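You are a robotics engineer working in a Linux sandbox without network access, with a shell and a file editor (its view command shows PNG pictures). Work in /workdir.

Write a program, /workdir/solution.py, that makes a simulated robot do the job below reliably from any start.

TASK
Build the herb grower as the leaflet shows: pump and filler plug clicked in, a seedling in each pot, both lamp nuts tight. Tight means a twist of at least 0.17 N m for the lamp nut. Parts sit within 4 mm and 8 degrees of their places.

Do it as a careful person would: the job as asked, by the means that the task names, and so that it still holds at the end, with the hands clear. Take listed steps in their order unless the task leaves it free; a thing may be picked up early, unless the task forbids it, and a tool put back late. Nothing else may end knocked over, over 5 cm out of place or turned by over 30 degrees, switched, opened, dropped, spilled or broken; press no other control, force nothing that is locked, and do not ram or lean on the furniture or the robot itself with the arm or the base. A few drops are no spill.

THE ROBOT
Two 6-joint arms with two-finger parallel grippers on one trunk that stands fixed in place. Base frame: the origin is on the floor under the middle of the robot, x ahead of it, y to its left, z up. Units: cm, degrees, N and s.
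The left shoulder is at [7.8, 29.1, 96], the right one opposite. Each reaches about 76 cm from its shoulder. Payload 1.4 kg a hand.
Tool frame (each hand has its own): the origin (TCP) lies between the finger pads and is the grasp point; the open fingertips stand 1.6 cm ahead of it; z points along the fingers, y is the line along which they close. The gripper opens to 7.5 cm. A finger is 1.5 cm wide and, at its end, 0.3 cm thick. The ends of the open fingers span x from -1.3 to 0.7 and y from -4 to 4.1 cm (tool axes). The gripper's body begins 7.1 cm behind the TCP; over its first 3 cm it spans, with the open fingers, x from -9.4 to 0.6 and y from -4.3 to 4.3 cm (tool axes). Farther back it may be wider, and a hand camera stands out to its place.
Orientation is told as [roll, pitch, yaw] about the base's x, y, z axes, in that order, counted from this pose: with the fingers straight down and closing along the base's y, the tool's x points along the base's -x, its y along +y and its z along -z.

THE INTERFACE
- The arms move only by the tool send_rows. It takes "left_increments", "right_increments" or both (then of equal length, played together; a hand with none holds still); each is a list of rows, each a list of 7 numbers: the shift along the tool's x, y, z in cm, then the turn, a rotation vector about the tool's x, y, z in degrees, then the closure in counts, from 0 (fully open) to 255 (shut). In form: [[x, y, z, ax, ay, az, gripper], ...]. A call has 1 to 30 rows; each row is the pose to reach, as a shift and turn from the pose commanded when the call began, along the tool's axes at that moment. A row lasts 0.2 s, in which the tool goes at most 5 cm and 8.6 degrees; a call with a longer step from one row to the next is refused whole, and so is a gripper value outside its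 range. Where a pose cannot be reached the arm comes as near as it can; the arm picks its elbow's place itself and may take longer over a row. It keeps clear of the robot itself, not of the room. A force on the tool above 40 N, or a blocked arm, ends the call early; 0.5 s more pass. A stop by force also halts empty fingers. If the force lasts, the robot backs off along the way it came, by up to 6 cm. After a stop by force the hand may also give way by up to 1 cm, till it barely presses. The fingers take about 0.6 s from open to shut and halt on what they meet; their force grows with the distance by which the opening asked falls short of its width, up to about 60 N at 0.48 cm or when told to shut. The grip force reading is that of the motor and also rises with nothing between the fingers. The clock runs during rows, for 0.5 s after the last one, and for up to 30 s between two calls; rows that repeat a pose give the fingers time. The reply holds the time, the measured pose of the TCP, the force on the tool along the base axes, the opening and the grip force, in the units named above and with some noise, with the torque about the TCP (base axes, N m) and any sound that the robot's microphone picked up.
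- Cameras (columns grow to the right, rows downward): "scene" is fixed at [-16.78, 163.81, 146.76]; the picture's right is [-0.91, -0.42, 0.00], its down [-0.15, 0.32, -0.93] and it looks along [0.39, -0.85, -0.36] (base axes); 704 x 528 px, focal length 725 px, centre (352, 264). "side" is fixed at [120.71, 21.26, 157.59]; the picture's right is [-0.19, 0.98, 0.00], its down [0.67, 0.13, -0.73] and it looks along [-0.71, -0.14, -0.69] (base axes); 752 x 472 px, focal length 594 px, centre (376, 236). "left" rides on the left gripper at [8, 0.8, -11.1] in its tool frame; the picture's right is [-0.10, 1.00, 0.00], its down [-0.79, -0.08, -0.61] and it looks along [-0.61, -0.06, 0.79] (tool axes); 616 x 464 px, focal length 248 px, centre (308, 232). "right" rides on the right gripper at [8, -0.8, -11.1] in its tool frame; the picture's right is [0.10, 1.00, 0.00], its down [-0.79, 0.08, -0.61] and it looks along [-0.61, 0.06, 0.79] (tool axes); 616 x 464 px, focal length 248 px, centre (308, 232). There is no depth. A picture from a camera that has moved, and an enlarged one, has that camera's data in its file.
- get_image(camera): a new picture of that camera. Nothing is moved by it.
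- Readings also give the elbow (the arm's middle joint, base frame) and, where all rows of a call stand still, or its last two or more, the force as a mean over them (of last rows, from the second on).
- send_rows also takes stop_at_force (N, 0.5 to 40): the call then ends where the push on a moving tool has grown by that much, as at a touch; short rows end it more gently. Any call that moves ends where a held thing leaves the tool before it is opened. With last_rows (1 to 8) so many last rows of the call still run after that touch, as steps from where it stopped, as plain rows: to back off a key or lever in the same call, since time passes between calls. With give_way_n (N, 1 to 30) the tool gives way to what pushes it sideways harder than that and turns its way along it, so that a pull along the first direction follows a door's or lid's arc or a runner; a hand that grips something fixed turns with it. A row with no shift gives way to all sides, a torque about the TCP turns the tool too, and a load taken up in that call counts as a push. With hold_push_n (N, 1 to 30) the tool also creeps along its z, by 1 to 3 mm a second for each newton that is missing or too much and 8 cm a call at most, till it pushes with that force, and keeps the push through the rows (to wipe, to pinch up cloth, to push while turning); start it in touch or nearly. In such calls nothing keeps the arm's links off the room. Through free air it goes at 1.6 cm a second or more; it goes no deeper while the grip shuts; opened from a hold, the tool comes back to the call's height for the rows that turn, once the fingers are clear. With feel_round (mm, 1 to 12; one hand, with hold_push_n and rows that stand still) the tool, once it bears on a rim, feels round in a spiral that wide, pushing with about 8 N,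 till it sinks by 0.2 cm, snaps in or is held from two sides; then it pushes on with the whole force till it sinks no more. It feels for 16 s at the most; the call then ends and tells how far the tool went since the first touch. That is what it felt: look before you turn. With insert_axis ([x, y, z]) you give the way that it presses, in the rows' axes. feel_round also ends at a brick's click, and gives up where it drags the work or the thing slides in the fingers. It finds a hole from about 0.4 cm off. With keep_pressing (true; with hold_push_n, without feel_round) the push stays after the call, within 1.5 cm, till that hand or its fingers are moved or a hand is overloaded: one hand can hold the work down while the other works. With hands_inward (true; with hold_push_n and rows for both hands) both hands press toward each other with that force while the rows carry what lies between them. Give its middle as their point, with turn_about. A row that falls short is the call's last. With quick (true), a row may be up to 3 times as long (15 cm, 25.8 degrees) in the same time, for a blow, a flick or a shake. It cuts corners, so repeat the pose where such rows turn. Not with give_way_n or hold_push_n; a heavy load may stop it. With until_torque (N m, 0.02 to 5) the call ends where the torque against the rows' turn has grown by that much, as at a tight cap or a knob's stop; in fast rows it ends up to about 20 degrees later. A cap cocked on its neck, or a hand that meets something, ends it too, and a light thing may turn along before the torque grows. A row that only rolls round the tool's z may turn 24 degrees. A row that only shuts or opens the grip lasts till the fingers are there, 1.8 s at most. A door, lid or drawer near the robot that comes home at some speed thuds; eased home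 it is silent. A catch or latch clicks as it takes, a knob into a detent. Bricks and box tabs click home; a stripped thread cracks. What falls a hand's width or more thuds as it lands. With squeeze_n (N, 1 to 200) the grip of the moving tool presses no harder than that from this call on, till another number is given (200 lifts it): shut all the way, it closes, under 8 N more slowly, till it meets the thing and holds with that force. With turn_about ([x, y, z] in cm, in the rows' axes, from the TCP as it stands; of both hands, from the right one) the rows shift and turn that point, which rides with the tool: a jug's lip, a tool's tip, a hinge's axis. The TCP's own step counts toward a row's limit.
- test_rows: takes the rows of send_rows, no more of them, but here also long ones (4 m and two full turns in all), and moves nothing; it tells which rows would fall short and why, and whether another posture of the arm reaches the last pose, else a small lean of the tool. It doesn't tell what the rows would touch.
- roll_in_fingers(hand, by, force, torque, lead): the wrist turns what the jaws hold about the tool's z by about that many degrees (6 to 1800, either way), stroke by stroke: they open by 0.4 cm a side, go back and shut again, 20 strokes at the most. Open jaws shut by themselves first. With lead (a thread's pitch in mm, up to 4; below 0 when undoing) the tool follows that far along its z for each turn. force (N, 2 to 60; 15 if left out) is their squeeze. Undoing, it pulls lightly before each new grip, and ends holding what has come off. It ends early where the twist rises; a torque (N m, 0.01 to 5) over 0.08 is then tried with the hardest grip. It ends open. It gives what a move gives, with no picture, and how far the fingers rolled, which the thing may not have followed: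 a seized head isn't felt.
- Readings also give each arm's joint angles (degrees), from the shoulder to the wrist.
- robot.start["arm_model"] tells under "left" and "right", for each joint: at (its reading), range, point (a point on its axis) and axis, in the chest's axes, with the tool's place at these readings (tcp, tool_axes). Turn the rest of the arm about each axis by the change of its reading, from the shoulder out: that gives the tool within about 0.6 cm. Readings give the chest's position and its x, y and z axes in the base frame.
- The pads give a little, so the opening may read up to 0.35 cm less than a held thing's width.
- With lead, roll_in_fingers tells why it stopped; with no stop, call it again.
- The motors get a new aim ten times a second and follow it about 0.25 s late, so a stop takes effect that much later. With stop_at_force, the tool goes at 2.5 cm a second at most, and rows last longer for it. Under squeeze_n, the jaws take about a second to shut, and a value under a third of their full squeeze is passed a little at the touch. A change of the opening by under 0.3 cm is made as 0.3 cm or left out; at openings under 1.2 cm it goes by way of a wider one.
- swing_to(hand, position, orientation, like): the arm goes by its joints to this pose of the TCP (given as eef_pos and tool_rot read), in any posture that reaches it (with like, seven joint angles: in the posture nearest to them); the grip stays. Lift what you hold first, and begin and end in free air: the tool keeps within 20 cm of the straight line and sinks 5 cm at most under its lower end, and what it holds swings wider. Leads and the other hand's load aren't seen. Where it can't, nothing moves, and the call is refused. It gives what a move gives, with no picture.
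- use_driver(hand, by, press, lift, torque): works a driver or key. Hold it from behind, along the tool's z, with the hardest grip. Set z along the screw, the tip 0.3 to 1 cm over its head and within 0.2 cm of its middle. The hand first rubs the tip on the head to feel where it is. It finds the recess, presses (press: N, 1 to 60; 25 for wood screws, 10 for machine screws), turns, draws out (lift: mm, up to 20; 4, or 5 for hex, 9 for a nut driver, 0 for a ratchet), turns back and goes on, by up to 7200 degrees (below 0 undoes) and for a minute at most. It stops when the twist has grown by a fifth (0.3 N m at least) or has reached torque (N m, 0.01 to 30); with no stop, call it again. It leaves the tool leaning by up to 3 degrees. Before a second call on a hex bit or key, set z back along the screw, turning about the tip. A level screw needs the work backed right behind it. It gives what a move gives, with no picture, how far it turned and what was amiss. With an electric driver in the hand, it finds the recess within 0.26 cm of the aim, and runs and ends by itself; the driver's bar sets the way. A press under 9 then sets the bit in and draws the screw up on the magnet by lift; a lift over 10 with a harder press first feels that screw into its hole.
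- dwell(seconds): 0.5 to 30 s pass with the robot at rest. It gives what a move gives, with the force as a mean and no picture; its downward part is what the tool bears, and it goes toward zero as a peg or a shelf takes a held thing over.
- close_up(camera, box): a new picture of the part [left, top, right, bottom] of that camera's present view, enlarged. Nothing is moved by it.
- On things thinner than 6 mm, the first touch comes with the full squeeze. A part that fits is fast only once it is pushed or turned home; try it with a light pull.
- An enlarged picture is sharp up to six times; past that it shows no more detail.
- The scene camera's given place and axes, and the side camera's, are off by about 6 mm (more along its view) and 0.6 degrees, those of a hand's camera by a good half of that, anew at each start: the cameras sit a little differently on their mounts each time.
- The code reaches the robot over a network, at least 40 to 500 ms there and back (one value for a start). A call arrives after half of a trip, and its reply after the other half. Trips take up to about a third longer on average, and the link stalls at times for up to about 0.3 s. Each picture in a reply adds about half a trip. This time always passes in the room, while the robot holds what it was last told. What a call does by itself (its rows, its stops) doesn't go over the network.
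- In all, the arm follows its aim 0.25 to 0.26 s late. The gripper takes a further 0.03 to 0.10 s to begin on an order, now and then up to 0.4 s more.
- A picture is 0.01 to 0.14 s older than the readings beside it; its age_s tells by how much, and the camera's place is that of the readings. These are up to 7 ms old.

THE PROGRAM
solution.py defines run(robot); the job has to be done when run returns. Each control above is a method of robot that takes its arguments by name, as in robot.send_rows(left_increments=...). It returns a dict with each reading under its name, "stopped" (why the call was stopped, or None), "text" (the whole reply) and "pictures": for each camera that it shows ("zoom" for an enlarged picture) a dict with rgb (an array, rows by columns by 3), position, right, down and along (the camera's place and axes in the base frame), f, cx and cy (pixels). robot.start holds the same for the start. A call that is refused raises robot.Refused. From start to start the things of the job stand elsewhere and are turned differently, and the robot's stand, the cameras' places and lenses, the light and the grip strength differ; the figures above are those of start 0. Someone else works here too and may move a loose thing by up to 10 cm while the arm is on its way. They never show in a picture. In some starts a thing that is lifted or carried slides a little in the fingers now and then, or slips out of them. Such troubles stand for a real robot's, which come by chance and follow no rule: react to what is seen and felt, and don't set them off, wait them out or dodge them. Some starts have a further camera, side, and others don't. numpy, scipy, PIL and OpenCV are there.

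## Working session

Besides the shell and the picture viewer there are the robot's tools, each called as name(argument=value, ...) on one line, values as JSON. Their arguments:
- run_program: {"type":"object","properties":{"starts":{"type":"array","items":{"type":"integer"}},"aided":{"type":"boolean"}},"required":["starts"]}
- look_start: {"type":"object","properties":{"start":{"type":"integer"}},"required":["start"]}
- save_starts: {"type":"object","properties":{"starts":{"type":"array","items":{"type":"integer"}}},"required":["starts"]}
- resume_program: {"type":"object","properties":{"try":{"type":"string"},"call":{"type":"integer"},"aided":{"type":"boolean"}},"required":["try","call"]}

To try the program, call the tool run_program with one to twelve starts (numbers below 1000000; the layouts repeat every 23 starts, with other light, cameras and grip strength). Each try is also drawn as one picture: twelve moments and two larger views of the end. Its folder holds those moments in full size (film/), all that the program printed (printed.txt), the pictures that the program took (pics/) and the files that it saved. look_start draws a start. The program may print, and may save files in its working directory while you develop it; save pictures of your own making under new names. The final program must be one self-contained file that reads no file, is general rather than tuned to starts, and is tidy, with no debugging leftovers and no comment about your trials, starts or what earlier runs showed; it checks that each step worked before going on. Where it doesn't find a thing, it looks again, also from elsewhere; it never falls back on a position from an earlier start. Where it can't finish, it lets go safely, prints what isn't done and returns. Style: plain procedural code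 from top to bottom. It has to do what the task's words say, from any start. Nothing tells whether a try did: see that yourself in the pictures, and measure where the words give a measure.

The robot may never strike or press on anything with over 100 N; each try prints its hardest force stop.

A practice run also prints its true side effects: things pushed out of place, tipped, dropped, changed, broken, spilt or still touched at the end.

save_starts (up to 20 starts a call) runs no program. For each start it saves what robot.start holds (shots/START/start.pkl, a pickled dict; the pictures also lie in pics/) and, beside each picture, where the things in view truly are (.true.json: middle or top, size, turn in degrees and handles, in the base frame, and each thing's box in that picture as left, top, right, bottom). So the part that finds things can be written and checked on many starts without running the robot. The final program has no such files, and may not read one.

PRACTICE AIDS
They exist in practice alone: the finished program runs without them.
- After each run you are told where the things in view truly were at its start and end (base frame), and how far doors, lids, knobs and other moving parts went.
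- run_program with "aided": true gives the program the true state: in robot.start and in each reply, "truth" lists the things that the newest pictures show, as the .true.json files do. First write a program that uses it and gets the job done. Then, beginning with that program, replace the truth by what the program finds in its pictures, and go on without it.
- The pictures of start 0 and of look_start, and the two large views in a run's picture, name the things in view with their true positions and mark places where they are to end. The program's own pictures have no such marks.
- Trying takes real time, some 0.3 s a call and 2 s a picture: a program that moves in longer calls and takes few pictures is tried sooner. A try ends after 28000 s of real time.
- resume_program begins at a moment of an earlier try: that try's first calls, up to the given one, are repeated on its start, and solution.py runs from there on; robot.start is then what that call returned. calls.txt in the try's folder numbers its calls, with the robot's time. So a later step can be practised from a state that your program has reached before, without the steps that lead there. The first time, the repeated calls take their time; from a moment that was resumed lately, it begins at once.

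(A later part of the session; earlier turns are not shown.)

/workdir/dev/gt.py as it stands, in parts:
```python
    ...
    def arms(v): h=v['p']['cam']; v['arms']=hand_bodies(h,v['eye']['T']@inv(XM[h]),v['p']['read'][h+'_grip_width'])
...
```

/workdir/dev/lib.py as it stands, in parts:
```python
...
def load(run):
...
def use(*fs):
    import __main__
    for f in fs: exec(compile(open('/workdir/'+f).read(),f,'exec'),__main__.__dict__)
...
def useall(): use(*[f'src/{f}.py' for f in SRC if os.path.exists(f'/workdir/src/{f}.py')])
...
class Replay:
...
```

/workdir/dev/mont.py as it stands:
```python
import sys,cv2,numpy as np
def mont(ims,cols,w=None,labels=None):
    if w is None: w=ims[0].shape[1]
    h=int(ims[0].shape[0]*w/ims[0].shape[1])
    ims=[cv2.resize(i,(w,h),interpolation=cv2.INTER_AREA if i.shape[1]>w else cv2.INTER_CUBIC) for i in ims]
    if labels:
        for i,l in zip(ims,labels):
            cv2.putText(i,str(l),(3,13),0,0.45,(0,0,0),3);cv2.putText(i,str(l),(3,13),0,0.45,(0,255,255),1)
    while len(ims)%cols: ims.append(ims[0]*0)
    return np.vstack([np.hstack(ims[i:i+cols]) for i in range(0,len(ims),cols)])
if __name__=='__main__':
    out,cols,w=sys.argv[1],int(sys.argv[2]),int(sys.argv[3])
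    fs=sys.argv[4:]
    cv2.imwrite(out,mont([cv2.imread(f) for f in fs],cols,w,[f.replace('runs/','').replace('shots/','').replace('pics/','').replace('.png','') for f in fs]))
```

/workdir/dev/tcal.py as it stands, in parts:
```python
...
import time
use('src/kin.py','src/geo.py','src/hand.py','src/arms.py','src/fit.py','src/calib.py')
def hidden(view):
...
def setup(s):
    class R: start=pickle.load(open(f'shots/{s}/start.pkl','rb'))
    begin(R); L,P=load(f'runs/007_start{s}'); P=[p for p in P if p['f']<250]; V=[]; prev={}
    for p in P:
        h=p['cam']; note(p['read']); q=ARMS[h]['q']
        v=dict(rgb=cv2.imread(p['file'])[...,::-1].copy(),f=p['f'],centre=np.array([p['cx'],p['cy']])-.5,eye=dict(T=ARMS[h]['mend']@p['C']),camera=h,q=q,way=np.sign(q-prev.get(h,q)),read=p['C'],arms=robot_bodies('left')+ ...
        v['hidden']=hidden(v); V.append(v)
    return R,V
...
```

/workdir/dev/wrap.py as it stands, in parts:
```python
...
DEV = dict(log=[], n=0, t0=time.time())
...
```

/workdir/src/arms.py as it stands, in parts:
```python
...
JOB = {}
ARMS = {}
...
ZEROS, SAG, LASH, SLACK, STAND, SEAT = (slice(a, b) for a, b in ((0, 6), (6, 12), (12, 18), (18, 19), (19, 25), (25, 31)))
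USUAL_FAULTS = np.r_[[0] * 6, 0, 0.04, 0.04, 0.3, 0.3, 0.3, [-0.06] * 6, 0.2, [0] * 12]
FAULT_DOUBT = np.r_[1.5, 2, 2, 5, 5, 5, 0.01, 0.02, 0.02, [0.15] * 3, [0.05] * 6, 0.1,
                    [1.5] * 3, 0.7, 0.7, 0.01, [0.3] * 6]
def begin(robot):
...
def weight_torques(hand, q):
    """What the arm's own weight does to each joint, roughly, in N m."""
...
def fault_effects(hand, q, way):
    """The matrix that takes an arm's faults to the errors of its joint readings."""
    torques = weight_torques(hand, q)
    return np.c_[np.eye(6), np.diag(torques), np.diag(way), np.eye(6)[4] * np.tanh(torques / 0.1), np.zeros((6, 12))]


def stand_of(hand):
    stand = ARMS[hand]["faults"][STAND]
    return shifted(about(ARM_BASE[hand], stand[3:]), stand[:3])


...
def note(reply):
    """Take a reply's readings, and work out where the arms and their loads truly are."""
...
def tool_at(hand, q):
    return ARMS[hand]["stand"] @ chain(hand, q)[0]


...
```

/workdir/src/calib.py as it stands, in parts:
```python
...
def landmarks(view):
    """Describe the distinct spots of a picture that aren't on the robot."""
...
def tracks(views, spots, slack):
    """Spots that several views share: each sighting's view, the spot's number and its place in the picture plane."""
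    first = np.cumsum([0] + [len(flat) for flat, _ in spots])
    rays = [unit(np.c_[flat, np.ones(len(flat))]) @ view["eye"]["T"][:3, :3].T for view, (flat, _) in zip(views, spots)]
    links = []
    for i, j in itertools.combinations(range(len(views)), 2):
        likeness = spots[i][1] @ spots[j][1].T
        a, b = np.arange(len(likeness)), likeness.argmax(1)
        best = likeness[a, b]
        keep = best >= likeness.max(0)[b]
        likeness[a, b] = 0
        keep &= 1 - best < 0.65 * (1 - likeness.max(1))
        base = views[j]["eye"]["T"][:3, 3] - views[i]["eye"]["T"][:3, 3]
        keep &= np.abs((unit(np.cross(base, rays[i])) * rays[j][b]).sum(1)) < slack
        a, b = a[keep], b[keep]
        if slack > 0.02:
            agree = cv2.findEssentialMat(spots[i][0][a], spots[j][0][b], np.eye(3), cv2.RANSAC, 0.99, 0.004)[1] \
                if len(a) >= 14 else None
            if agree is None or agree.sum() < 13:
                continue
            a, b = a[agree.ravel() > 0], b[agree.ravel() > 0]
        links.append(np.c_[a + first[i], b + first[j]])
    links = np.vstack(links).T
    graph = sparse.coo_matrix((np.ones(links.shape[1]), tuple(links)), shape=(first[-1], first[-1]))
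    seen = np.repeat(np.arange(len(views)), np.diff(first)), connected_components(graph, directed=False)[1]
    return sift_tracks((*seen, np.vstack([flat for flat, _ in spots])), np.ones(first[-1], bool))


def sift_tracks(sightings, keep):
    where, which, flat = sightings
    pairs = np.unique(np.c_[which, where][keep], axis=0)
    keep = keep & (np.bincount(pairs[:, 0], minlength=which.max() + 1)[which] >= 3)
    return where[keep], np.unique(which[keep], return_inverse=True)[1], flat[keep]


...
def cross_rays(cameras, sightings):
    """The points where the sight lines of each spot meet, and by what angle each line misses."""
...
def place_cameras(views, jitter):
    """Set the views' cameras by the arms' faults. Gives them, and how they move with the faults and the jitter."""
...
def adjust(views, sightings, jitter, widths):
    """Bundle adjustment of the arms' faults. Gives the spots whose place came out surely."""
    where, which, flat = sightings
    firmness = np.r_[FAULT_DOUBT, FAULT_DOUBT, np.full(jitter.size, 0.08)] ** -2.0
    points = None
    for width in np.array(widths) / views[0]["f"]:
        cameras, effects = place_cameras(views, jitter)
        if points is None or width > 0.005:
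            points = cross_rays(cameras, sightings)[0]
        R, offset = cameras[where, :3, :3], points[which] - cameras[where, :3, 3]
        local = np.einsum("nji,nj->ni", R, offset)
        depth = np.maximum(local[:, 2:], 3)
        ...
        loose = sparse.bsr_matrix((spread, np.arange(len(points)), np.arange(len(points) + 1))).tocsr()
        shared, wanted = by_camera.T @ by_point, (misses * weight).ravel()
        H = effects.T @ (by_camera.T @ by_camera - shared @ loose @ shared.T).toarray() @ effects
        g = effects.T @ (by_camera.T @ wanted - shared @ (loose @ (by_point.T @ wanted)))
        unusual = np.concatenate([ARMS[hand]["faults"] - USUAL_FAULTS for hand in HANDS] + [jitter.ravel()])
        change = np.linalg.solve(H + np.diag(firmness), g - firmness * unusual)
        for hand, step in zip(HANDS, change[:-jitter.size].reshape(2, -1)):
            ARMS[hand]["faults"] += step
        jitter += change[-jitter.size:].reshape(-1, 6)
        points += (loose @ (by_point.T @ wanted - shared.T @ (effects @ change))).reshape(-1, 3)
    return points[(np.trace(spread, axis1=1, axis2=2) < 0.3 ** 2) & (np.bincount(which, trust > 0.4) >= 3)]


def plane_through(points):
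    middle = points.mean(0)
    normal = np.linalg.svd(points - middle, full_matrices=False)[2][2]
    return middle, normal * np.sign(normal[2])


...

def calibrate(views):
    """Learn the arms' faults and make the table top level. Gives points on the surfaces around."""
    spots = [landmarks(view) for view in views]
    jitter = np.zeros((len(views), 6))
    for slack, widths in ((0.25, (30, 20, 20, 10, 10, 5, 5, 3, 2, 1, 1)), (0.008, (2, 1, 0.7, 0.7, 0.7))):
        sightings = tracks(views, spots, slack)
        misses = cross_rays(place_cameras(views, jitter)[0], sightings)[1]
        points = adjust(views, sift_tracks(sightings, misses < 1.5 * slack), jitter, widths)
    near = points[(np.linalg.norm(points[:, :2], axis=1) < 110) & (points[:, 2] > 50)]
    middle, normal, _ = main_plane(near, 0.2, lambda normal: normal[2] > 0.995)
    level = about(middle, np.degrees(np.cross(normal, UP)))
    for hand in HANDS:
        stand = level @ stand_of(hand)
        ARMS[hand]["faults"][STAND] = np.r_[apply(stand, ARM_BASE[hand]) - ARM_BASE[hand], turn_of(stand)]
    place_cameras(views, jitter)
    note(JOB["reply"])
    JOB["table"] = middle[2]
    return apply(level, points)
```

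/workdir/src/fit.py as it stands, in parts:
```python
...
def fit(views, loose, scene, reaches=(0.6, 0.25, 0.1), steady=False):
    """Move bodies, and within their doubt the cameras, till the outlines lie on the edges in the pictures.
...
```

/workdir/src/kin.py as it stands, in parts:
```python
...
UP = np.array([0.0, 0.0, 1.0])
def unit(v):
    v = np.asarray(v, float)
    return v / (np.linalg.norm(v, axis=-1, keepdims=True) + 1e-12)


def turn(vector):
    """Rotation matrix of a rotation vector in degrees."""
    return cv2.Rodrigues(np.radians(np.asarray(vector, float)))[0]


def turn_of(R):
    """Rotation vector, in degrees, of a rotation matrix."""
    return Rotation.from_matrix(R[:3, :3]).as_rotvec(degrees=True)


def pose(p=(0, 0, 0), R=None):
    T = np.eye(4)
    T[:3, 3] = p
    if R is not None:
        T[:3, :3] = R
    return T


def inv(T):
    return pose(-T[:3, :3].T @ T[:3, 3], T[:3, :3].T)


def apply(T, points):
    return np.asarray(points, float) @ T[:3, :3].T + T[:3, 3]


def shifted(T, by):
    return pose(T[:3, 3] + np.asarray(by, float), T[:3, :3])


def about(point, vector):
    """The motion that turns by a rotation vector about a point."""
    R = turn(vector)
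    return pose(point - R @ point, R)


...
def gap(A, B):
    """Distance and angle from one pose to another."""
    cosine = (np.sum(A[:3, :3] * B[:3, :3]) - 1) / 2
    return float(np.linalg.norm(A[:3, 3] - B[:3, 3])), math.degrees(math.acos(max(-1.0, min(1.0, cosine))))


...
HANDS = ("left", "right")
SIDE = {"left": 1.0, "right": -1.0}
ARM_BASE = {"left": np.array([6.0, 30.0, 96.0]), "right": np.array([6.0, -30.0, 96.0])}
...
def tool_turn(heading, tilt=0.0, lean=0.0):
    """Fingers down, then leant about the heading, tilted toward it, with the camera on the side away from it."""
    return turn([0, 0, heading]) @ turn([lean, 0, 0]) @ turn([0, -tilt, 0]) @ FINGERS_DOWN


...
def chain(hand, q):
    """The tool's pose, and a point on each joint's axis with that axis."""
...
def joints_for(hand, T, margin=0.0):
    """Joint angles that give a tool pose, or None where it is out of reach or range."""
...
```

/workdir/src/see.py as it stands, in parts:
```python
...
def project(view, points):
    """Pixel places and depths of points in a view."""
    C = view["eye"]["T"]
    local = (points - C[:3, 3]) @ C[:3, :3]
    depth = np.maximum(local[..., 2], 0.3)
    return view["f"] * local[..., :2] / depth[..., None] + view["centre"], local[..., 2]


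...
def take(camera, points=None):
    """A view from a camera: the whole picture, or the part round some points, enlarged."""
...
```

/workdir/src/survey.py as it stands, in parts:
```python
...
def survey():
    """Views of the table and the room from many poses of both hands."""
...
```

View /workdir/tmp/g.png

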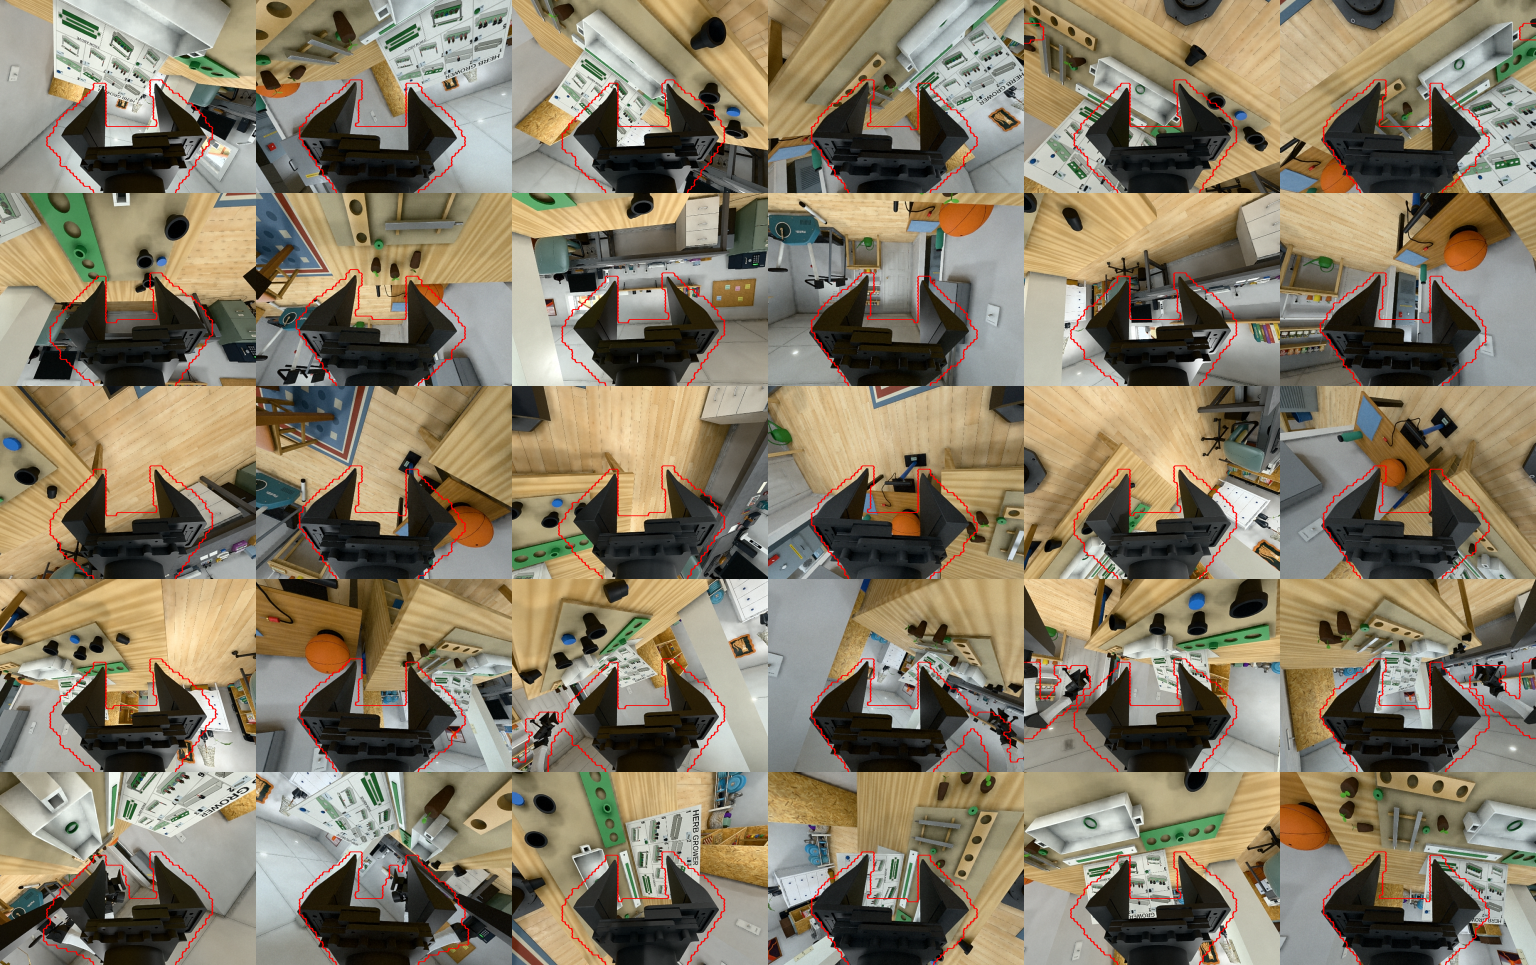

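```bash
cd /workdir; python - <<'E'
s=open('/workdir/src/calib.py').read()
s=s.replace("np.eye(3), cv2.RANSAC, 0.99, 0.004)[1]","np.eye(3), cv2.RANSAC, 0.99, 0.004, 100)[1]")
i=s.index('def plane_through')
s=s[:i]+'''def calibrate(views):
    """Learn the arms' faults. Gives points on the surfaces around."""
    spots = [landmarks(view) for view in views]
    jitter = np.zeros((len(views), 6))
    for slack, widths in ((0.25, (30, 20, 20, 10, 10, 5, 5, 3, 2, 1, 1)), (0.008, (2, 1, 0.7, 0.7, 0.7))):
        sightings = tracks(views, spots, slack)
        misses = cross_rays(place_cameras(views, jitter)[0], sightings)[1]
        points = adjust(views, sift_tracks(sightings, misses < 1.5 * slack), jitter, widths)
        print('   sightings',len(misses),np.bincount(sightings[0]).min(),'median miss px',round(np.median(misses)*247,2),'jit',jitter.std(0),len(points))  # DEV
    return points
'''
s=s.replace("< 0.3 ** 2)","< 0.5 ** 2)")
open('/workdir/src/calib.py','w').write(s)
E
cat > src/ground.py <<'E'


# ---------------------------------------------------------------- the table

CELL = 0.3
MAP_CORNER, MAP_SIZE = np.array([-15.0, -96.0]), (370, 640)
MAP = np.stack(np.indices(MAP_SIZE), axis=2) * CELL + MAP_CORNER


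def from_above(view, image, z):
    """A picture laid onto the map of the level plane at a height."""
    lens = np.array([[view["f"], 0, view["centre"][0]], [0, view["f"], view["centre"][1]], [0, 0, 1]])
    H = lens @ inv(view["eye"]["T"])[:3] @ np.array([[0, CELL, MAP_CORNER[0]], [CELL, 0, MAP_CORNER[1]], [0, 0, z], [0, 0, 1]])
    return cv2.warpPerspective(image, H, MAP_SIZE[::-1], flags=cv2.INTER_LINEAR | cv2.WARP_INVERSE_MAP)


def worth(view, z):
    """How well a view shows each cell of the map."""
    depth = project(view, np.dstack([MAP, np.full(MAP_SIZE, z)]))[1]
    return from_above(view, (~view["hidden"]).astype(np.float32), z) * np.float32((depth > 5) * (35 / np.maximum(depth, 35)) ** 2)


def relief(views, heights):
    """For each cell of the map: the height at which the views agree best about the grain there, and how well."""
    grains, weights = [], [worth(view, np.median(heights)) for view in views]
    for view in views:
        grey = np.log(view["rgb"].mean(2, dtype=np.float32) + 8)
        grain = cv2.GaussianBlur(grey, (0, 0), 0.9) - cv2.GaussianBlur(grey, (0, 0), 3)
        grains.append(grain / np.sqrt(cv2.GaussianBlur(grain ** 2, (0, 0), 3) + 1e-5) * ~view["hidden"])
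    best, level = np.zeros(MAP_SIZE, np.float32), np.zeros(MAP_SIZE)
    for z in heights:
        laid = [from_above(view, grain, z) * weight for view, grain, weight in zip(views, grains, weights)]
        agreement = cv2.blur(sum(laid) ** 2 - sum(one ** 2 for one in laid), (9, 9))
        level[agreement > best] = z
        best = np.maximum(best, agreement)
    return level, best / (cv2.blur(sum(weights) ** 2 - sum(weight ** 2 for weight in weights), (9, 9)) + 2)


def main_plane(points, thickness, suits):
    """The plane that most points lie in, among those whose upward normal suits: a point, that normal and the points."""
    chance = np.random.default_rng(0)
    best = np.zeros(len(points), bool)
    for a, b, c in points[chance.integers(len(points), size=(3000, 3))]:
        normal = unit(np.cross(b - a, c - a))
        if normal @ normal > 0.5 and suits(normal * np.sign(normal[2])):
            best = max(best, np.abs((points - a) @ normal) < thickness, key=np.count_nonzero)
    for _ in range(4):
        middle = points[best].mean(0)
        normal = np.linalg.svd(points[best] - middle, full_matrices=False)[2][2]
        best = np.abs((points - middle) @ normal) < thickness
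    return middle, normal * np.sign(normal[2]), points[best]


def level_table(views, points):
    """Find the table top by its grain and turn everything known so that it is level. Gives the points, turned."""
    near = points[(np.linalg.norm(points[:, :2], axis=1) < 100) & (points[:, 2] > 50), 2]
    crowded = max(near, key=lambda z: np.sum(np.abs(near - z) < 2))
    level, agreement = relief(views, crowded + np.arange(-7, 2, 0.2))
    grained = np.dstack([MAP, level])[::3, ::3][agreement[::3, ::3] > 0.3]
    middle, normal, top = main_plane(grained, 0.2, lambda normal: normal[2] > 0.997)
    levelling = about(middle, np.degrees(np.cross(normal, UP)))
    for hand in HANDS:
        stand = levelling @ stand_of(hand)
        ARMS[hand]["faults"][STAND] = np.r_[apply(stand, ARM_BASE[hand]) - ARM_BASE[hand], turn_of(stand)]
    for view in views:
        view["eye"]["T"] = levelling @ view["eye"]["T"]
    note(JOB["reply"])
    JOB.update(table=middle[2], wood=apply(levelling, top))
    print('   table',crowded.round(1),middle,len(top),len(grained),np.std((top-middle)@normal).round(3))  # DEV
    return apply(levelling, points)
E
cat > dev/t2.py <<'E'
from lib import *
useall()
for s in sys.argv[1:]:
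    R=Replay('runs/011_start'+s); begin(R); V=survey(); t=time.time(); print(s); X=calibrate(V); t1=time.time(); X=level_table(V,X)
    print('   t',round(t1-t),round(time.time()-t1),*[ARMS[h]['faults'][k] for h in HANDS for k in (ZEROS,STAND)])
    F=[take(c) for c in JOB['lenses'] if c not in HANDS]
    for v in V+F: v['arms']=[b['T'] for b in v['arms']]
    pickle.dump((V,F,X,{k:v for k,v in JOB.items() if k!='robot'},ARMS,R.start['truth']),open(f'tmp/cal{s}.pkl','wb'))
E
(OMP_NUM_THREADS=1 python dev/t2.py 0 3 4 5 8 12 > tmp/a.txt 2>&1 & OMP_NUM_THREADS=1 python dev/t2.py 14 16 17 19 20 21 > tmp/b.txt 2>&1; wait); cat tmp/a.txt tmp/b.txt | awk 'NR%5!=2'
```

```text
0
   sightings 2997 18 median miss px 0.3 jit [0.03 0.02 0.02 0.02 0.02 0.02] 342
   table 87.1 [48.51  1.11 87.6 ] 136 548 0.097
   t 26 9 [-0.25  0.25  0.33  0.85 -0.34  2.49] [ 0.46 -0.75  3.18  3.88  1.55 -0.01] [ 0.42 -0.48  0.48  0.65 -2.15  2.41] [ 0.08 -0.45 -0.78  3.74  1.94  0.01]
3
   sightings 2110 9 median miss px 0.28 jit [0.04 0.02 0.02 0.03 0.03 0.03] 227
   table 79.2 [61.35 -0.09 73.12] 1873 3389 0.097
   t 14 7 [ 0.1   0.57  0.29  0.54 -3.1  -2.73] [-1.1  -0.08 -1.03  0.03 -1.5  -0.  ] [-0.74  0.2   0.13  5.24 -0.46  1.02] [ 0.13 -0.02 -1.39  0.2  -0.99  0.  ]
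4
   sightings 2611 13 median miss px 0.33 jit [0.03 0.02 0.03 0.03 0.03 0.03] 284
   table 77.5 [61.89  9.06 73.57] 2316 4043 0.101
   t 23 9 [-0.26 -0.25  0.29  3.46  1.26 -1.67] [-0.27 -0.13 -0.87  0.06 -0.72 -0.  ] [ 0.29 -0.    0.51  3.28 -0.86 -2.3 ] [-0.34  0.01 -0.74  0.28 -0.88  0.  ]
5
   sightings 3159 29 median miss px 0.27 jit [0.03 0.02 0.02 0.03 0.03 0.02] 324
   table 84.3 [51.94 19.9  79.34] 68 400 0.103
   t 23 9 [-0.9  -0.36 -0.54 -3.56  3.51 -2.29] [-1.7   0.29 -2.69 -1.26 -2.5  -0.01] [ 0.02  0.34 -0.04 -0.6   1.02 -5.37] [-0.04  0.43 -1.56 -1.45 -3.88  0.  ]
8
   sightings 3646 18 median miss px 0.28 jit [0.03 0.02 0.02 0.03 0.02 0.02] 376
   table 83.9 [75.18 25.03 78.29] 117 643 0.086
   t 21 7 [ 0.27  0.85  0.13 -0.74 -1.65 -1.67] [-0.99 -0.02 -5.52  0.08 -4.71  0.  ] [-0.08  0.08  0.91 -2.09 -0.3  -0.3 ] [-1.36  0.02 -5.4  -0.07 -4.26 -0.  ]
12
   sightings 3348 19 median miss px 0.3 jit [0.03 0.02 0.02 0.02 0.02 0.02] 379
   table 86.3 [36.54  5.43 85.75] 103 576 0.118
   t 22 9 [ 0.38  0.75  0.1  -0.56 -1.71 -2.04] [ 0.6  -0.59  2.17  3.07  1.52 -0.01] [-0.12 -0.1   0.27 -1.26 -0.12  0.34] [ 0.07 -0.51 -0.84  2.92  2.12  0.01]
14
   sightings 4322 12 median miss px 0.31 jit [0.03 0.02 0.03 0.03 0.03 0.03] 490
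   table 84.6 [64.83 29.04 77.95] 104 627 0.087
   t 31 7 [ 0.41  0.45  0.55  1.87 -3.3  -1.35] [ 0.22  0.07  0.07  0.66 -0.06 -0.  ] [-0.2   0.1   0.34  2.09 -0.6  -2.39] [-0.18 -0.43 -0.51  0.51  0.21  0.  ]
16
   sightings 3944 15 median miss px 0.27 jit [0.03 0.02 0.02 0.02 0.03 0.02] 438
   table 85.1 [73.49 28.58 79.3 ] 108 617 0.075
   t 25 9 [-0.32  0.17 -0.45 -3.56 -0.55  0.07] [-1.75 -0.02 -4.04  0.09 -3.29  0.  ] [-0.59  0.24  0.15  1.02  0.68  2.98] [-0.   -0.03 -4.16  0.08 -3.54 -0.  ]
17
   sightings 4298 21 median miss px 0.28 jit [0.03 0.02 0.02 0.02 0.03 0.02] 497
   table 85.4 [31.98  6.17 84.7 ] 107 635 0.089
   t 29 9 [ 0.37  0.26 -0.06 -2.15 -1.6  -0.52] [-0.48  0.11 -1.33 -0.   -3.03 -0.  ] [-0.27  0.13 -0.1  -2.36  1.05  1.85] [-0.65 -0.12 -1.47  0.03 -3.07  0.  ]
19
   sightings 2621 11 median miss px 0.33 jit [0.03 0.01 0.03 0.02 0.03 0.03] 286
   table 77.0 [65.14  3.28 72.92] 2248 3881 0.1
   t 19 8 [-0.23  0.21  0.49  0.53  1.71 -4.98] [-0.61 -0.38 -1.16 -0.3  -1.05 -0.  ] [ 0.06  0.3   0.81  1.06 -0.15  0.79] [-0.28  0.55 -1.18 -0.17 -1.23  0.  ]
20
   sightings 4249 17 median miss px 0.31 jit [0.02 0.02 0.02 0.02 0.03 0.03] 483
   table 85.2 [29.53  8.5  84.55] 112 596 0.102
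   t 25 7 [-0.36  0.38  0.3  -1.41  1.49  0.07] [-0.85 -0.4  -1.19  0.31 -3.29 -0.  ] [ 0.12  0.57  0.05 -0.44 -0.78  4.65] [-0.38  0.25 -1.67  0.5  -3.3   0.  ]
21
   sightings 3367 25 median miss px 0.27 jit [0.03 0.02 0.02 0.02 0.04 0.02] 357
   table 85.2 [46.81 -1.23 83.86] 92 529 0.096
   t 26 6 [-0.64  0.66  0.61 -3.16  1.98 -3.06] [-0.94 -0.25 -1.82  0.07 -2.88  0.  ] [ 0.25  0.33 -0.08 -0.5  -0.83  0.47] [-0.17  0.24 -2.25 -0.02 -2.8  -0.  ]
```

```bash
cd /workdir; python - <<'E'
s=open('/workdir/src/ground.py').read()
s=s.replace('''    crowded = max(near, key=lambda z: np.sum(np.abs(near - z) < 2))
    level, agreement = relief(views, crowded + np.arange(-7, 2, 0.2))
''','''    lowest = min(z for z in near if np.mean(np.abs(near - z) < 1.5) > 0.05)
    level, agreement = relief(views, lowest + np.arange(-4.5, 3.5, 0.2))
''').replace('crowded.round','lowest.round')
open('/workdir/src/ground.py','w').write(s)
s=open('/workdir/dev/tcal.py').read()
s=s.replace("use('src/kin.py','src/geo.py','src/hand.py','src/arms.py','src/fit.py','src/calib.py')","useall()")
open('/workdir/dev/tcal.py','w').write(s)
E
cat > dev/t3.py <<'E'
exec(open('dev/tcal.py').read().split("if __name__")[0])
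s=sys.argv[1]
rng=np.random.default_rng(0)
Q={h:[q for q in (joints_for(h,pose([rng.uniform(38,66),SIDE[h]*rng.uniform(-5,55),rng.uniform(76,90)],tool_turn(rng.uniform(-60,60),rng.uniform(0,60))),3) for _ in range(200)) if q is not None] for h in HANDS}
def poses(): return np.array([tool_at(h,q+fault_effects(h,q,q*0)@ARMS[h]['faults']) for h in HANDS for q in Q[h]]),np.array([ARMS[h]['faults'].copy() for h in HANDS])
if not os.path.exists(f'tmp/ref{s}.pkl'):
    R,V=setup(s); begin(R); calibrate(V); pickle.dump(poses(),open(f'tmp/ref{s}.pkl','wb'))
A,fa=pickle.load(open(f'tmp/ref{s}.pkl','rb'))
R=Replay('runs/011_start'+s); begin(R); V=survey(); t=time.time(); calibrate(V); B,fb=poses()
a,b=A[:,:3,3]-A[:,:3,3].mean(0),B[:,:3,3]-B[:,:3,3].mean(0); r=Rotation.align_vectors(a,b)[0]
print(round(time.time()-t),'pos',(a-r.apply(b)).std(0),'ang',np.mean([gap(x,pose(R=r.as_matrix())@y)[1] for x,y in zip(A,B)]).round(2))
for i in range(2): print(fa[i]); print((fb-fa)[i])
E
(OMP_NUM_THREADS=1 python dev/t3.py 0 > tmp/a.txt 2>&1 & OMP_NUM_THREADS=1 python dev/t3.py 3 > tmp/b.txt 2>&1; wait); cat tmp/a.txt tmp/b.txt
```

```text
   sightings 29279 111 median miss px 4.8 jit [0.07 0.04 0.03 0.03 0.05 0.04] 1321
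   sightings 32059 165 median miss px 0.86 jit [0.07 0.04 0.04 0.04 0.05 0.05] 1487
   sightings 2479 6 median miss px 4.42 jit [0.03 0.02 0.02 0.02 0.02 0.02] 313
   sightings 2997 18 median miss px 0.3 jit [0.03 0.02 0.02 0.02 0.02 0.02] 342
14 pos [0.03 0.03 0.05] ang 0.17
[-0.21  0.31  0.21  1.12 -0.34  2.51  0.    0.03  0.04  0.27  0.29  0.3  -0.07 -0.03 -0.02 -0.01 -0.05 -0.06  0.17  0.21 -0.03 -0.05  0.09 -0.16 -0.    0.31 -0.06  0.09  0.06 -0.09 -0.17]
[-0.03 -0.06  0.12 -0.27  0.01 -0.01  0.    0.01  0.    0.08  0.04  0.   -0.03 -0.01 -0.04 -0.03  0.01  0.04 -0.02 -0.05 -0.05  0.05 -0.02 -0.04 -0.    0.01 -0.02 -0.03 -0.02 -0.01  0.  ]
[ 0.44 -0.12  0.11  0.8  -2.16  2.42  0.    0.05  0.04  0.36  0.29  0.3  -0.04 -0.06 -0.04 -0.04 -0.09 -0.06  0.17 -0.21  0.03  0.05 -0.07  0.16  0.   -0.06 -0.19  0.11  0.13  0.11  0.07]
[-0.02 -0.36  0.37 -0.16  0.   -0.01  0.    0.   -0.    0.03  0.   -0.   -0.06  0.03 -0.01  0.01  0.05  0.03 -0.01  0.05  0.06 -0.05  0.    0.04 -0.   -0.01  0.03 -0.06 -0.02 -0.07 -0.03]
   sightings 22602 134 median miss px 7.47 jit [0.1  0.07 0.1  0.1  0.08 0.08] 852
   sightings 24338 171 median miss px 0.84 jit [0.1  0.08 0.11 0.11 0.08 0.1 ] 1003
   sightings 1593 0 median miss px 7.66 jit [0.03 0.02 0.02 0.02 0.03 0.02] 205
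   sightings 2110 9 median miss px 0.28 jit [0.04 0.02 0.02 0.03 0.03 0.03] 227
11 pos [0.32 0.32 0.36] ang 1.1
[ 0.26  0.86 -0.04  0.81 -3.16 -2.72  0.    0.04  0.04  0.25  0.31  0.3  -0.08 -0.05 -0.03 -0.04 -0.08 -0.08  0.16 -0.33  0.17  0.75 -0.02 -0.4   0.    0.09 -0.34 -0.22 -0.36  0.17  0.1 ]
[-0.16 -0.3   0.33 -0.26  0.06 -0.02  0.    0.01  0.    0.15  0.03  0.   -0.02  0.03 -0.02 -0.02  0.04  0.02 -0.01 -0.29 -0.2  -0.63 -0.08  0.15 -0.    0.01  0.07 -0.04 -0.02  0.05  0.05]
[-0.6   0.75 -4.27  9.33 -0.36  1.09  0.    0.06  0.03  0.04  0.37  0.29 -0.09 -0.07 -0.05  0.   -0.05 -0.11  0.19  0.33 -0.17 -0.75 -0.15  0.4  -0.   -0.22 -0.06 -0.26 -0.44  0.18  0.36]
[-0.14 -0.55  4.41 -4.09 -0.1  -0.07  0.   -0.01  0.02  0.34 -0.03  0.02  0.    0.02  0.01 -0.05  0.02  0.08 -0.06  0.29  0.2   0.63  0.22 -0.15 -0.    0.05  0.04 -0.02  0.17  0.07 -0.13]
```

```bash
cd /workdir; cat > dev/t4.py <<'E'
exec(open('dev/tcal.py').read().split("if __name__")[0])
R,V=setup(3)
for sub in (V[0:12]+V[36:48],V[12:24]+V[48:60],V[24:36]+V[60:72]):
    begin(R); calibrate(sub); print(ARMS['right']['faults'])
F=pickle.load(open('runs/007_start3/free.pkl','rb')); print(type(F), F.keys() if isinstance(F,dict) else len(F))
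for v in V[36:]: print(v['q'], np.round(gap(chain('right',v['q'])[0]@ARMS['right']['mount'],v['read']),2))
E
OMP_NUM_THREADS=1 python dev/t4.py | head -22
```

```text
   sightings 3060 37 median miss px 5.11 jit [0.09 0.05 0.06 0.07 0.05 0.06] 305
   sightings 3352 52 median miss px 0.43 jit [0.09 0.06 0.06 0.08 0.05 0.07] 339
[-0.73  2.6  -7.36 10.61 -0.03  1.05  0.    0.03  0.03  0.38  0.32  0.3  -0.06 -0.11 -0.13  0.   -0.06 -0.06  0.14  0.17 -0.24 -0.87 -0.24  0.45 -0.   -0.16 -0.09 -0.09 -0.39  0.15  0.19]
   sightings 2858 40 median miss px 7.25 jit [0.06 0.04 0.06 0.06 0.06 0.05] 264
   sightings 3201 58 median miss px 0.49 jit [0.07 0.05 0.07 0.06 0.07 0.06] 277
[-0.84  0.86 -1.63  6.47 -0.21  1.25  0.    0.02  0.04  0.08  0.27  0.3  -0.08 -0.05 -0.02 -0.03 -0.09 -0.08  0.11  0.4   0.01 -0.19 -0.11  0.53 -0.   -0.44 -0.16 -0.42 -0.42  0.09  0.21]
   sightings 3511 55 median miss px 5.39 jit [0.07 0.04 0.04 0.05 0.06 0.04] 274
   sightings 3905 80 median miss px 0.32 jit [0.08 0.05 0.05 0.07 0.07 0.05] 302
[-0.66  1.14 -3.28  8.24 -0.52  1.27  0.    0.04  0.04  0.17  0.36  0.3  -0.08 -0.06 -0.08 -0.04 -0.04 -0.06  0.29  0.39 -0.05 -0.48  0.01  0.25 -0.   -0.35 -0.24 -0.17 -0.43  0.2   0.27]
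<class 'numpy.ndarray'> 72
[-14.5  35.   56.2  79.5  15.9 -17.8] [0.06 0.08]
[18.6 46.1 41.6 73.2 12.   6.5] [0.03 0.16]
[ 22.8  40.5  69.4  37.   11.4 -29.6] [0.06 0.08]
[ 20.   34.3  73.6  44.7  -0.  -30.4] [0.07 0.13]
[  0.8  54.6  33.5  78.5   0.6 -12.5] [0.03 0.12]
[ 11.4  14.9 102.4  33.    8.2  -7.4] [0.05 0.07]
[-1.  36.2 74.2 42.5  6.7 63.4] [0.05 0.23]
[  7.2  57.1  33.   70.3  -1.2 -78. ] [0.03 0.12]
[ 11.1  49.5  41.1  64.1   2.  -36.8] [0.03 0.09]
[ 39.8  56.8  28.5  73.8 -10.1   2.3] [0.05 0.17]
[ 23.2  42.3  65.2  50.1 -37.1 -35.7] [0.02 0.28]
[ 39.8  55.7  33.8  68.6 -19.   17. ] [0.16 0.16]
```

```bash
cd /workdir; cat dev/free.py | head -14; cat > dev/t4.py <<'E'
exec(open('dev/tcal.py').read().split("if __name__")[0])
R,V=setup(3)
R2=Replay('runs/011_start3'); begin(R2); V2=survey()
src=open('src/calib.py').read().replace("    return points\n","    return points,jitter\n").replace("(0.008, (2, 1, 0.7, 0.7, 0.7))","(0.008, (3,3,2,2,1.2,1, 1, 0.7, 0.7, 0.7,.7,.7,.7,.7,.7,.7))").replace("        jitter +=","        print(round(width*247,1),ARMS['right']['faults'][:6],np.median(np.linalg.norm(misses,axis=1)*247).round(2))\n        jitter +=")
exec(src)
W=V2+V[36:60]
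X,J=calibrate(W)
for v,j in zip(W,J):
    if v['camera']=='right' and np.abs(j).max()>.15: print(v['q'],j)
E
OMP_NUM_THREADS=1 python dev/t4.py | head -52
```

```text
from fitj import *
from sfm import *
for s in range(4):
    run=f'runs/007_start{s}'
    P,XM,S=prep(run); G=np.array(pickle.load(open(run+'/gt.pkl','rb'))['C'])
    cam,pt,ray=S['cam'],S['pt'],S['ray']; ok=S['e']<1.5; ok&=np.bincount(pt,ok)[pt]>=4; cam,ray=cam[ok],ray[ok]; pt=np.unique(pt[ok],return_inverse=True)[1]
    X,e=tri(G,cam,pt,ray)
    Cs,X,e=ba(G,G,X,cam,pt,ray,[20,10,10,5,5,3,2,2,1,1,1,.7,.7,.7])
    f=lambda x:((Cs[:,:3,3]-[50,0,90])@turn(x[3:6]).T*(1+x[6])+x[:3]+[50,0,90])
    r=least_squares(lambda x:np.r_[(f(x)-G[:,:3,3]).ravel(),0.3*np.ravel([turn_of(turn(x[3:6])@a[:3,:3]@b[:3,:3].T) for a,b in zip(Cs,G)])],np.zeros(7),loss='cauchy',f_scale=.1); x=r.x
    p=f(x); Cs[:,:3,3]=p; Cs[:,:3,:3]=turn(x[3:6])@Cs[:,:3,:3]
    print(s,np.median(e),x,np.percentile(np.linalg.norm(p-G[:,:3,3],axis=1),[50,90,100]),np.sort([np.median(e[cam==i]) for i in range(72)])[-5:])
    pickle.dump(Cs,open(run+'/free.pkl','wb'))
29.9 [-0.4   2.69 -3.65  6.35 -0.41  0.94] 7.41
20.0 [-0.49  2.51 -4.26  7.52 -0.4   1.01] 2.09
20.0 [-0.5   2.46 -4.35  7.68 -0.39  1.02] 1.53
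10.0 [-0.56  2.15 -4.25  7.85 -0.36  1.03] 1.51
10.0 [-0.56  2.16 -4.26  7.86 -0.36  1.03] 1.23
5.0 [-0.6   1.86 -4.08  7.94 -0.35  1.05] 1.22
5.0 [-0.61  1.84 -4.08  7.96 -0.34  1.05] 1.09
3.0 [-0.62  1.69 -3.92  7.95 -0.35  1.06] 1.07
2.0 [-0.63  1.57 -3.77  7.92 -0.36  1.08] 1.02
1.0 [-0.63  1.48 -3.66  7.9  -0.37  1.09] 0.74
1.0 [-0.62  1.42 -3.63  7.92 -0.38  1.09] 0.59
   sightings 10049 0 median miss px 6.0 jit [0.09 0.06 0.12 0.12 0.07 0.09] 559
3.0 [-0.63  1.44 -3.67  7.87 -0.38  1.05] 0.54
3.0 [-0.63  1.42 -3.65  7.85 -0.39  1.05] 0.57
2.0 [-0.64  1.39 -3.54  7.79 -0.4   1.07] 0.58
2.0 [-0.64  1.37 -3.51  7.77 -0.4   1.07] 0.55
1.2 [-0.65  1.34 -3.44  7.76 -0.41  1.09] 0.48
1.0 [-0.65  1.31 -3.41  7.76 -0.41  1.1 ] 0.41
1.0 [-0.65  1.29 -3.39  7.76 -0.41  1.11] 0.37
0.7 [-0.65  1.28 -3.36  7.75 -0.42  1.12] 0.35
0.7 [-0.65  1.28 -3.33  7.73 -0.42  1.13] 0.33
0.7 [-0.66  1.28 -3.31  7.71 -0.43  1.13] 0.31
0.7 [-0.66  1.28 -3.29  7.69 -0.43  1.13] 0.3
0.7 [-0.66  1.27 -3.27  7.67 -0.43  1.13] 0.29
0.7 [-0.66  1.27 -3.25  7.65 -0.43  1.13] 0.29
0.7 [-0.66  1.27 -3.23  7.64 -0.43  1.14] 0.29
0.7 [-0.66  1.27 -3.22  7.63 -0.43  1.14] 0.29
0.7 [-0.67  1.27 -3.21  7.62 -0.43  1.14] 0.29
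   sightings 11439 14 median miss px 0.63 jit [0.1  0.08 0.12 0.12 0.08 0.1 ] 635
[ 31.2   5.1 134.9 -22.1 -26.9 -47.7] [-0.14 -0.11  0.19 -0.04 -0.01  0.05]
[ 24.3  -8.1 133.4  14.4  -1.1 -65.3] [ 0.03 -0.05  0.1  -0.15 -0.04  0.09]
[ 17.1  24.9  83.6  64.7  17.2 -51.7] [ 0.11  0.09 -0.2  -0.2   0.01  0.12]
[-55.4  37.3  63.2  72.1  29.5  67.6] [-0.02  0.04 -0.04 -0.03  0.21 -0.13]
[ 23.8  23.4  65.   56.3 -26.5  73.6] [-0.12  0.01 -0.22 -0.15 -0.06  0.27]
[ 5.5 19.7 81.8 53.1 -0.4 -0.4] [ 0.11  0.08 -0.14 -0.16 -0.01 -0.06]
[-14.5  35.   56.2  79.5  15.9 -17.8] [ 0.02  0.05 -0.21 -0.28  0.11 -0.16]
[18.6 46.1 41.6 73.2 12.   6.5] [ 0.13 -0.17  0.18  0.29 -0.05 -0.09]
[ 20.   34.3  73.6  44.7  -0.  -30.4] [ 0.09  0.02 -0.16 -0.11 -0.09 -0.05]
[  0.8  54.6  33.5  78.5   0.6 -12.5] [-0.36 -0.02  0.18  0.28 -0.06  0.17]
[  7.2  57.1  33.   70.3  -1.2 -78. ] [-0.24  0.25  0.25  0.18 -0.27 -0.09]
[ 11.1  49.5  41.1  64.1   2.  -36.8] [-0.09 -0.11  0.22  0.31 -0.09  0.02]
[ 39.8  56.8  28.5  73.8 -10.1   2.3] [ 0.13  0.19  0.23  0.21  0.05 -0.28]
[ 23.2  42.3  65.2  50.1 -37.1 -35.7] [-0.1   0.   -0.07  0.07  0.17  0.15]
[ 39.8  55.7  33.8  68.6 -19.   17. ] [-0.07 -0.05  0.15  0.24 -0.07 -0.27]
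[27.8 33.  71.4 45.8  5.9  9.9] [-0.03  0.07 -0.21 -0.05 -0.01  0.09]
[29.6 32.8 69.3 57.8 -6.6 17.5] [-0.1  -0.05 -0.24  0.02  0.19  0.16]
[  0.3  14.1 106.7  26.5  17.3  -5.1] [ 0.17 -0.11  0.01 -0.04  0.05  0.01]
[ 37.8  55.   44.7  46.8 -21.9 -63.1] [ 0.16 -0.05  0.08  0.22  0.06 -0.06]
[ 22.4  14.1  95.2  43.1  -7.3 -55.3] [-0.04  0.15 -0.19 -0.18 -0.05  0.14]
[ 18.   13.3 117.6   4.8  20.  -13.3] [-0.13 -0.15  0.12 -0.05  0.05 -0.21]
[  8.1  44.5  52.   73.3 -17.4 -28.4] [ 0.01 -0.    0.12  0.17 -0.05 -0.09]
```

```bash
cd /workdir; cat > dev/t4.py <<'E'
exec(open('dev/tcal.py').read().split("if __name__")[0])
from scipy.optimize import least_squares
s=sys.argv[1]
if not os.path.exists(f'tmp/free{s}.pkl'):
    R,V=setup(s)
    R2=Replay('runs/011_start'+s); begin(R2); V2=survey()
    src=open('src/calib.py').read().replace("jitter.size, 0.08","jitter.size, 0.6").replace("(0.008, (2, 1, 0.7, 0.7, 0.7))","(0.008, (3,2,1.2,1, 1, 0.7, 0.7)),(0.005, (2,1.2,1, 0.7, 0.7, 0.7,.7))")
    exec(src)
    W=V2+V; calibrate(W)
    pickle.dump([(v['camera'],joints_for(v['camera'],v['read']@inv(ARMS[v['camera']]['mount']),-9),v['way'],v['eye']['T'],ARMS[v['camera']]['mount']) for v in W],open(f'tmp/free{s}.pkl','wb'))
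D=pickle.load(open(f'tmp/free{s}.pkl','rb'))
for h in HANDS:
    d=[x for x in D if x[0]==h]; E=[fault_effects(h,x[1],x[2]) for x in d]
    def res(y):
        f=y[:31]; e=y[31:]; out=[]
        for (_,q,way,C,M),Ef in zip(d,E):
            qq=np.radians(q-[0,20,90,45,0,0])
            T,p,ax=chain(h,q+Ef@f+e[1:7]*np.sin(qq)+e[7:13]*(np.cos(qq)-1)+e[28:34]*np.tanh(weight_torques(h,q)/.1))
            T=shifted(T,e[13]*unit(p[2]-p[1])+e[14]*unit(p[3]-p[2])+e[15]*unit(p[4]-p[3])+e[16]*ax[4]+e[17]*unit(p[1]-p[0])+e[18]*ax[1])
            T=about(T[:3,3],e[19:22])@T@pose(e[22:25],turn(e[25:28]))
            T=T@M@pose(f[25:28],turn(f[28:31])); T=shifted(about(ARM_BASE[h],f[22:25]),f[19:22])@T; T[:3,3]+=e[0]*(T[:3,3]-[40,0,90])
            out.append(np.r_[(T-C)[:3,3]/.06,turn_of(T[:3,:3]@C[:3,:3].T)/.09])
        return np.array(out)
    for name,k,sg in (('base',[],0),('gear',range(1,13),2),('len',range(13,19),1),('world rot',range(19,22),3),('tool',range(22,28),3),('slack',range(28,34),.5)):
        sig=np.r_[FAULT_DOUBT,0.03,np.zeros(33)]; sig[[31+i for i in k]]=sg; on=sig>0; y0=np.r_[USUAL_FAULTS,np.zeros(34)]
        def full(x): y=y0.copy(); y[on]+=x*sig[on]; return y
        r=least_squares(lambda x:np.r_[res(full(x)).ravel(),x],np.zeros(on.sum()),loss='soft_l1',f_scale=2,max_nfev=15); y=full(r.x); e=res(y)
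        print(h[0],name,'cost %.0f'%r.cost,np.sqrt((e**2).mean(0))*np.repeat([.06,.09],3),'z',y[:6],'stand',y[19:24],'scale',round(y[31]*100,2),y[[31+i for i in k]])
E
(OMP_NUM_THREADS=1 python dev/t4.py 0 > tmp/a.txt 2>&1 & OMP_NUM_THREADS=1 python dev/t4.py 3 > tmp/b.txt 2>&1; wait); cat tmp/a.txt tmp/b.txt
```

```text
   sightings 39963 19 median miss px 6.1 jit [0.12 0.13 0.15 0.14 0.09 0.11] 1556
   sightings 44852 49 median miss px 1.07 jit [0.12 0.13 0.16 0.13 0.08 0.11] 1864
   sightings 41376 40 median miss px 0.72 jit [0.12 0.13 0.16 0.13 0.08 0.11] 1957
l base cost 88 [0.04 0.08 0.04 0.06 0.05 0.08] z [-0.27  0.34  0.13  1.03 -0.35  2.52] stand [ 0.22 -0.03 -0.03  0.08 -0.25] scale 0.06 []
l gear cost 85 [0.04 0.08 0.04 0.06 0.05 0.07] z [-0.26  0.3   0.27  0.99 -0.35  2.49] stand [ 0.25 -0.08 -0.04  0.08 -0.25] scale 0.21 [-0.04 -0.13 -0.18 -0.1  -0.01 -0.03  0.01  0.39 -0.18  0.06 -0.01 -0.05]
l len cost 85 [0.04 0.07 0.04 0.06 0.05 0.08] z [-0.27  0.27  0.23  0.95 -0.35  2.52] stand [ 0.2  -0.04  0.05  0.08 -0.25] scale 0.05 [-0.09  0.04 -0.05  0.03  0.01  0.01]
l world rot cost 87 [0.05 0.08 0.04 0.06 0.05 0.08] z [-0.3   0.34  0.13  1.03 -0.35  2.49] stand [ 0.21 -0.01 -0.05  0.08 -0.28] scale 0.06 [0.   0.03 0.06]
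l tool cost 87 [0.04 0.08 0.04 0.06 0.05 0.08] z [-0.27  0.35  0.14  1.03 -0.35  1.89] stand [ 0.22 -0.03 -0.03  0.08 -0.25] scale 0.06 [-0.03  0.23  0.14  0.14  0.1  -0.69]
l slack cost 85 [0.04 0.08 0.04 0.05 0.05 0.08] z [-0.26  0.35  0.17  0.8  -0.35  2.51] stand [ 0.21 -0.03 -0.02  0.08 -0.25] scale 0.06 [ 0.    0.02  0.01  0.26 -0.05 -0.1 ]
r base cost 102 [0.04 0.07 0.04 0.07 0.07 0.1 ] z [ 0.47 -0.2   0.26  0.65 -2.15  2.38] stand [-0.17  0.02  0.09 -0.08  0.23] scale -0.01 []
r gear cost 92 [0.04 0.07 0.04 0.07 0.06 0.09] z [ 0.4  -0.24  0.26  0.6  -2.16  2.4 ] stand [-0.17  0.03  0.11 -0.08  0.24] scale -0.01 [ 0.04 -0.03 -0.01  0.01  0.09 -0.04 -0.33 -0.03  0.04 -0.15 -0.04  0.02]
r len cost 100 [0.04 0.07 0.03 0.07 0.07 0.1 ] z [ 0.48 -0.1   0.25  0.54 -2.16  2.38] stand [ 0.    0.18  0.16 -0.07  0.23] scale 0.48 [-0.15 -0.07 -0.04 -0.05 -0.06 -0.01]
r world rot cost 101 [0.04 0.07 0.03 0.07 0.07 0.1 ] z [ 0.48 -0.24  0.27  0.69 -2.16  2.39] stand [-0.15  0.03  0.1  -0.09  0.29] scale 0.02 [ 0.03 -0.07 -0.01]
r tool cost 102 [0.04 0.07 0.04 0.07 0.07 0.1 ] z [ 0.47 -0.2   0.27  0.65 -2.15  1.75] stand [-0.17  0.02  0.09 -0.08  0.23] scale -0.01 [ 0.12 -0.12  0.18 -0.07  0.13 -0.61]
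r slack cost 101 [0.04 0.07 0.04 0.07 0.06 0.1 ] z [ 0.47 -0.17  0.27  0.49 -2.15  2.38] stand [-0.17  0.02  0.11 -0.08  0.24] scale -0.02 [ 0.   -0.01  0.02  0.18 -0.06  0.08]
   sightings 30976 7 median miss px 9.38 jit [0.19 0.37 0.61 0.29 0.13 0.19] 1098
   sightings 34615 45 median miss px 0.98 jit [0.19 0.4  0.7  0.33 0.14 0.2 ] 1373
   sightings 32057 35 median miss px 0.64 jit [0.19 0.41 0.71 0.34 0.14 0.2 ] 1462
l base cost 116 [0.04 0.08 0.04 0.08 0.07 0.09] z [ 0.23  0.63  0.08  0.77 -3.13 -2.76] stand [-0.25  0.1   0.17 -0.03 -0.26] scale 0.79 []
l gear cost 105 [0.04 0.07 0.04 0.08 0.07 0.08] z [ 0.26  0.62 -0.03  0.73 -3.09 -2.78] stand [-0.26  0.16  0.23 -0.05 -0.25] scale 0.59 [ 0.2   0.1   0.16  0.13  0.06  0.02  0.32  0.41 -0.13 -0.02  0.1  -0.06]
l len cost 112 [0.04 0.08 0.04 0.08 0.07 0.09] z [ 0.19  0.83 -0.03  0.67 -3.12 -2.74] stand [ 0.07 -0.2   0.2  -0.04 -0.28] scale 1.71 [-0.25 -0.12 -0.09 -0.03 -0.17  0.06]
l world rot cost 112 [0.04 0.08 0.04 0.08 0.07 0.09] z [ 0.26  0.63  0.12  0.74 -3.1  -2.73] stand [-0.25  0.07  0.2   0.02 -0.24] scale 0.8 [-0.09 -0.05 -0.09]
l tool cost 115 [0.04 0.08 0.04 0.08 0.07 0.09] z [ 0.23  0.63  0.08  0.77 -3.13 -2.03] stand [-0.25  0.1   0.17 -0.03 -0.26] scale 0.79 [ 0.3   0.25 -0.08 -0.16 -0.38  0.7 ]
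l slack cost 112 [0.04 0.08 0.04 0.08 0.06 0.09] z [ 0.24  0.63  0.12  0.47 -3.14 -2.78] stand [-0.26  0.1   0.19 -0.03 -0.25] scale 0.77 [-0.    0.04  0.01  0.34 -0.06  0.1 ]
r base cost 526 [0.28 0.13 0.08 0.12 0.23 0.15] z [-0.61  0.7  -2.12  6.99 -0.48  1.01] stand [ 0.57 -0.16 -0.52  0.08  0.28] scale 0.35 []
r gear cost 393 [0.19 0.12 0.09 0.1  0.16 0.15] z [-0.66  1.37 -2.65  6.34 -0.57  1.02] stand [ 0.39 -0.34 -0.07  0.11  0.3 ] scale -0.24 [ 0.13  0.03  0.3   0.61 -0.03  0.03 -0.17  3.05 -2.67  0.4  -0.32 -0.01]
r len cost 488 [0.25 0.13 0.09 0.11 0.22 0.15] z [-0.65  1.04 -2.26  6.61 -0.48  1.05] stand [ 0.62 -0.03 -0.11  0.09  0.28] scale 0.52 [-0.49  0.19 -0.3   0.07 -0.22 -0.02]
r world rot cost 520 [0.28 0.13 0.08 0.12 0.23 0.15] z [-0.54  0.58 -2.15  7.18 -0.45  1.07] stand [ 0.6  -0.2  -0.52  0.15  0.44] scale 0.42 [-0.1  -0.15 -0.15]
r tool cost 524 [0.28 0.13 0.08 0.12 0.23 0.15] z [-0.61  0.7  -2.12  6.99 -0.48  0.71] stand [ 0.57 -0.16 -0.52  0.08  0.28] scale 0.34 [ 0.17 -0.27 -0.18 -0.36 -0.31 -0.24]
r slack cost 522 [0.28 0.13 0.08 0.12 0.23 0.15] z [-0.62  0.72 -1.95  6.68 -0.46  1.02] stand [ 0.56 -0.16 -0.5   0.07  0.29] scale 0.33 [-0.    0.04 -0.11  0.36 -0.02 -0.19]
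```

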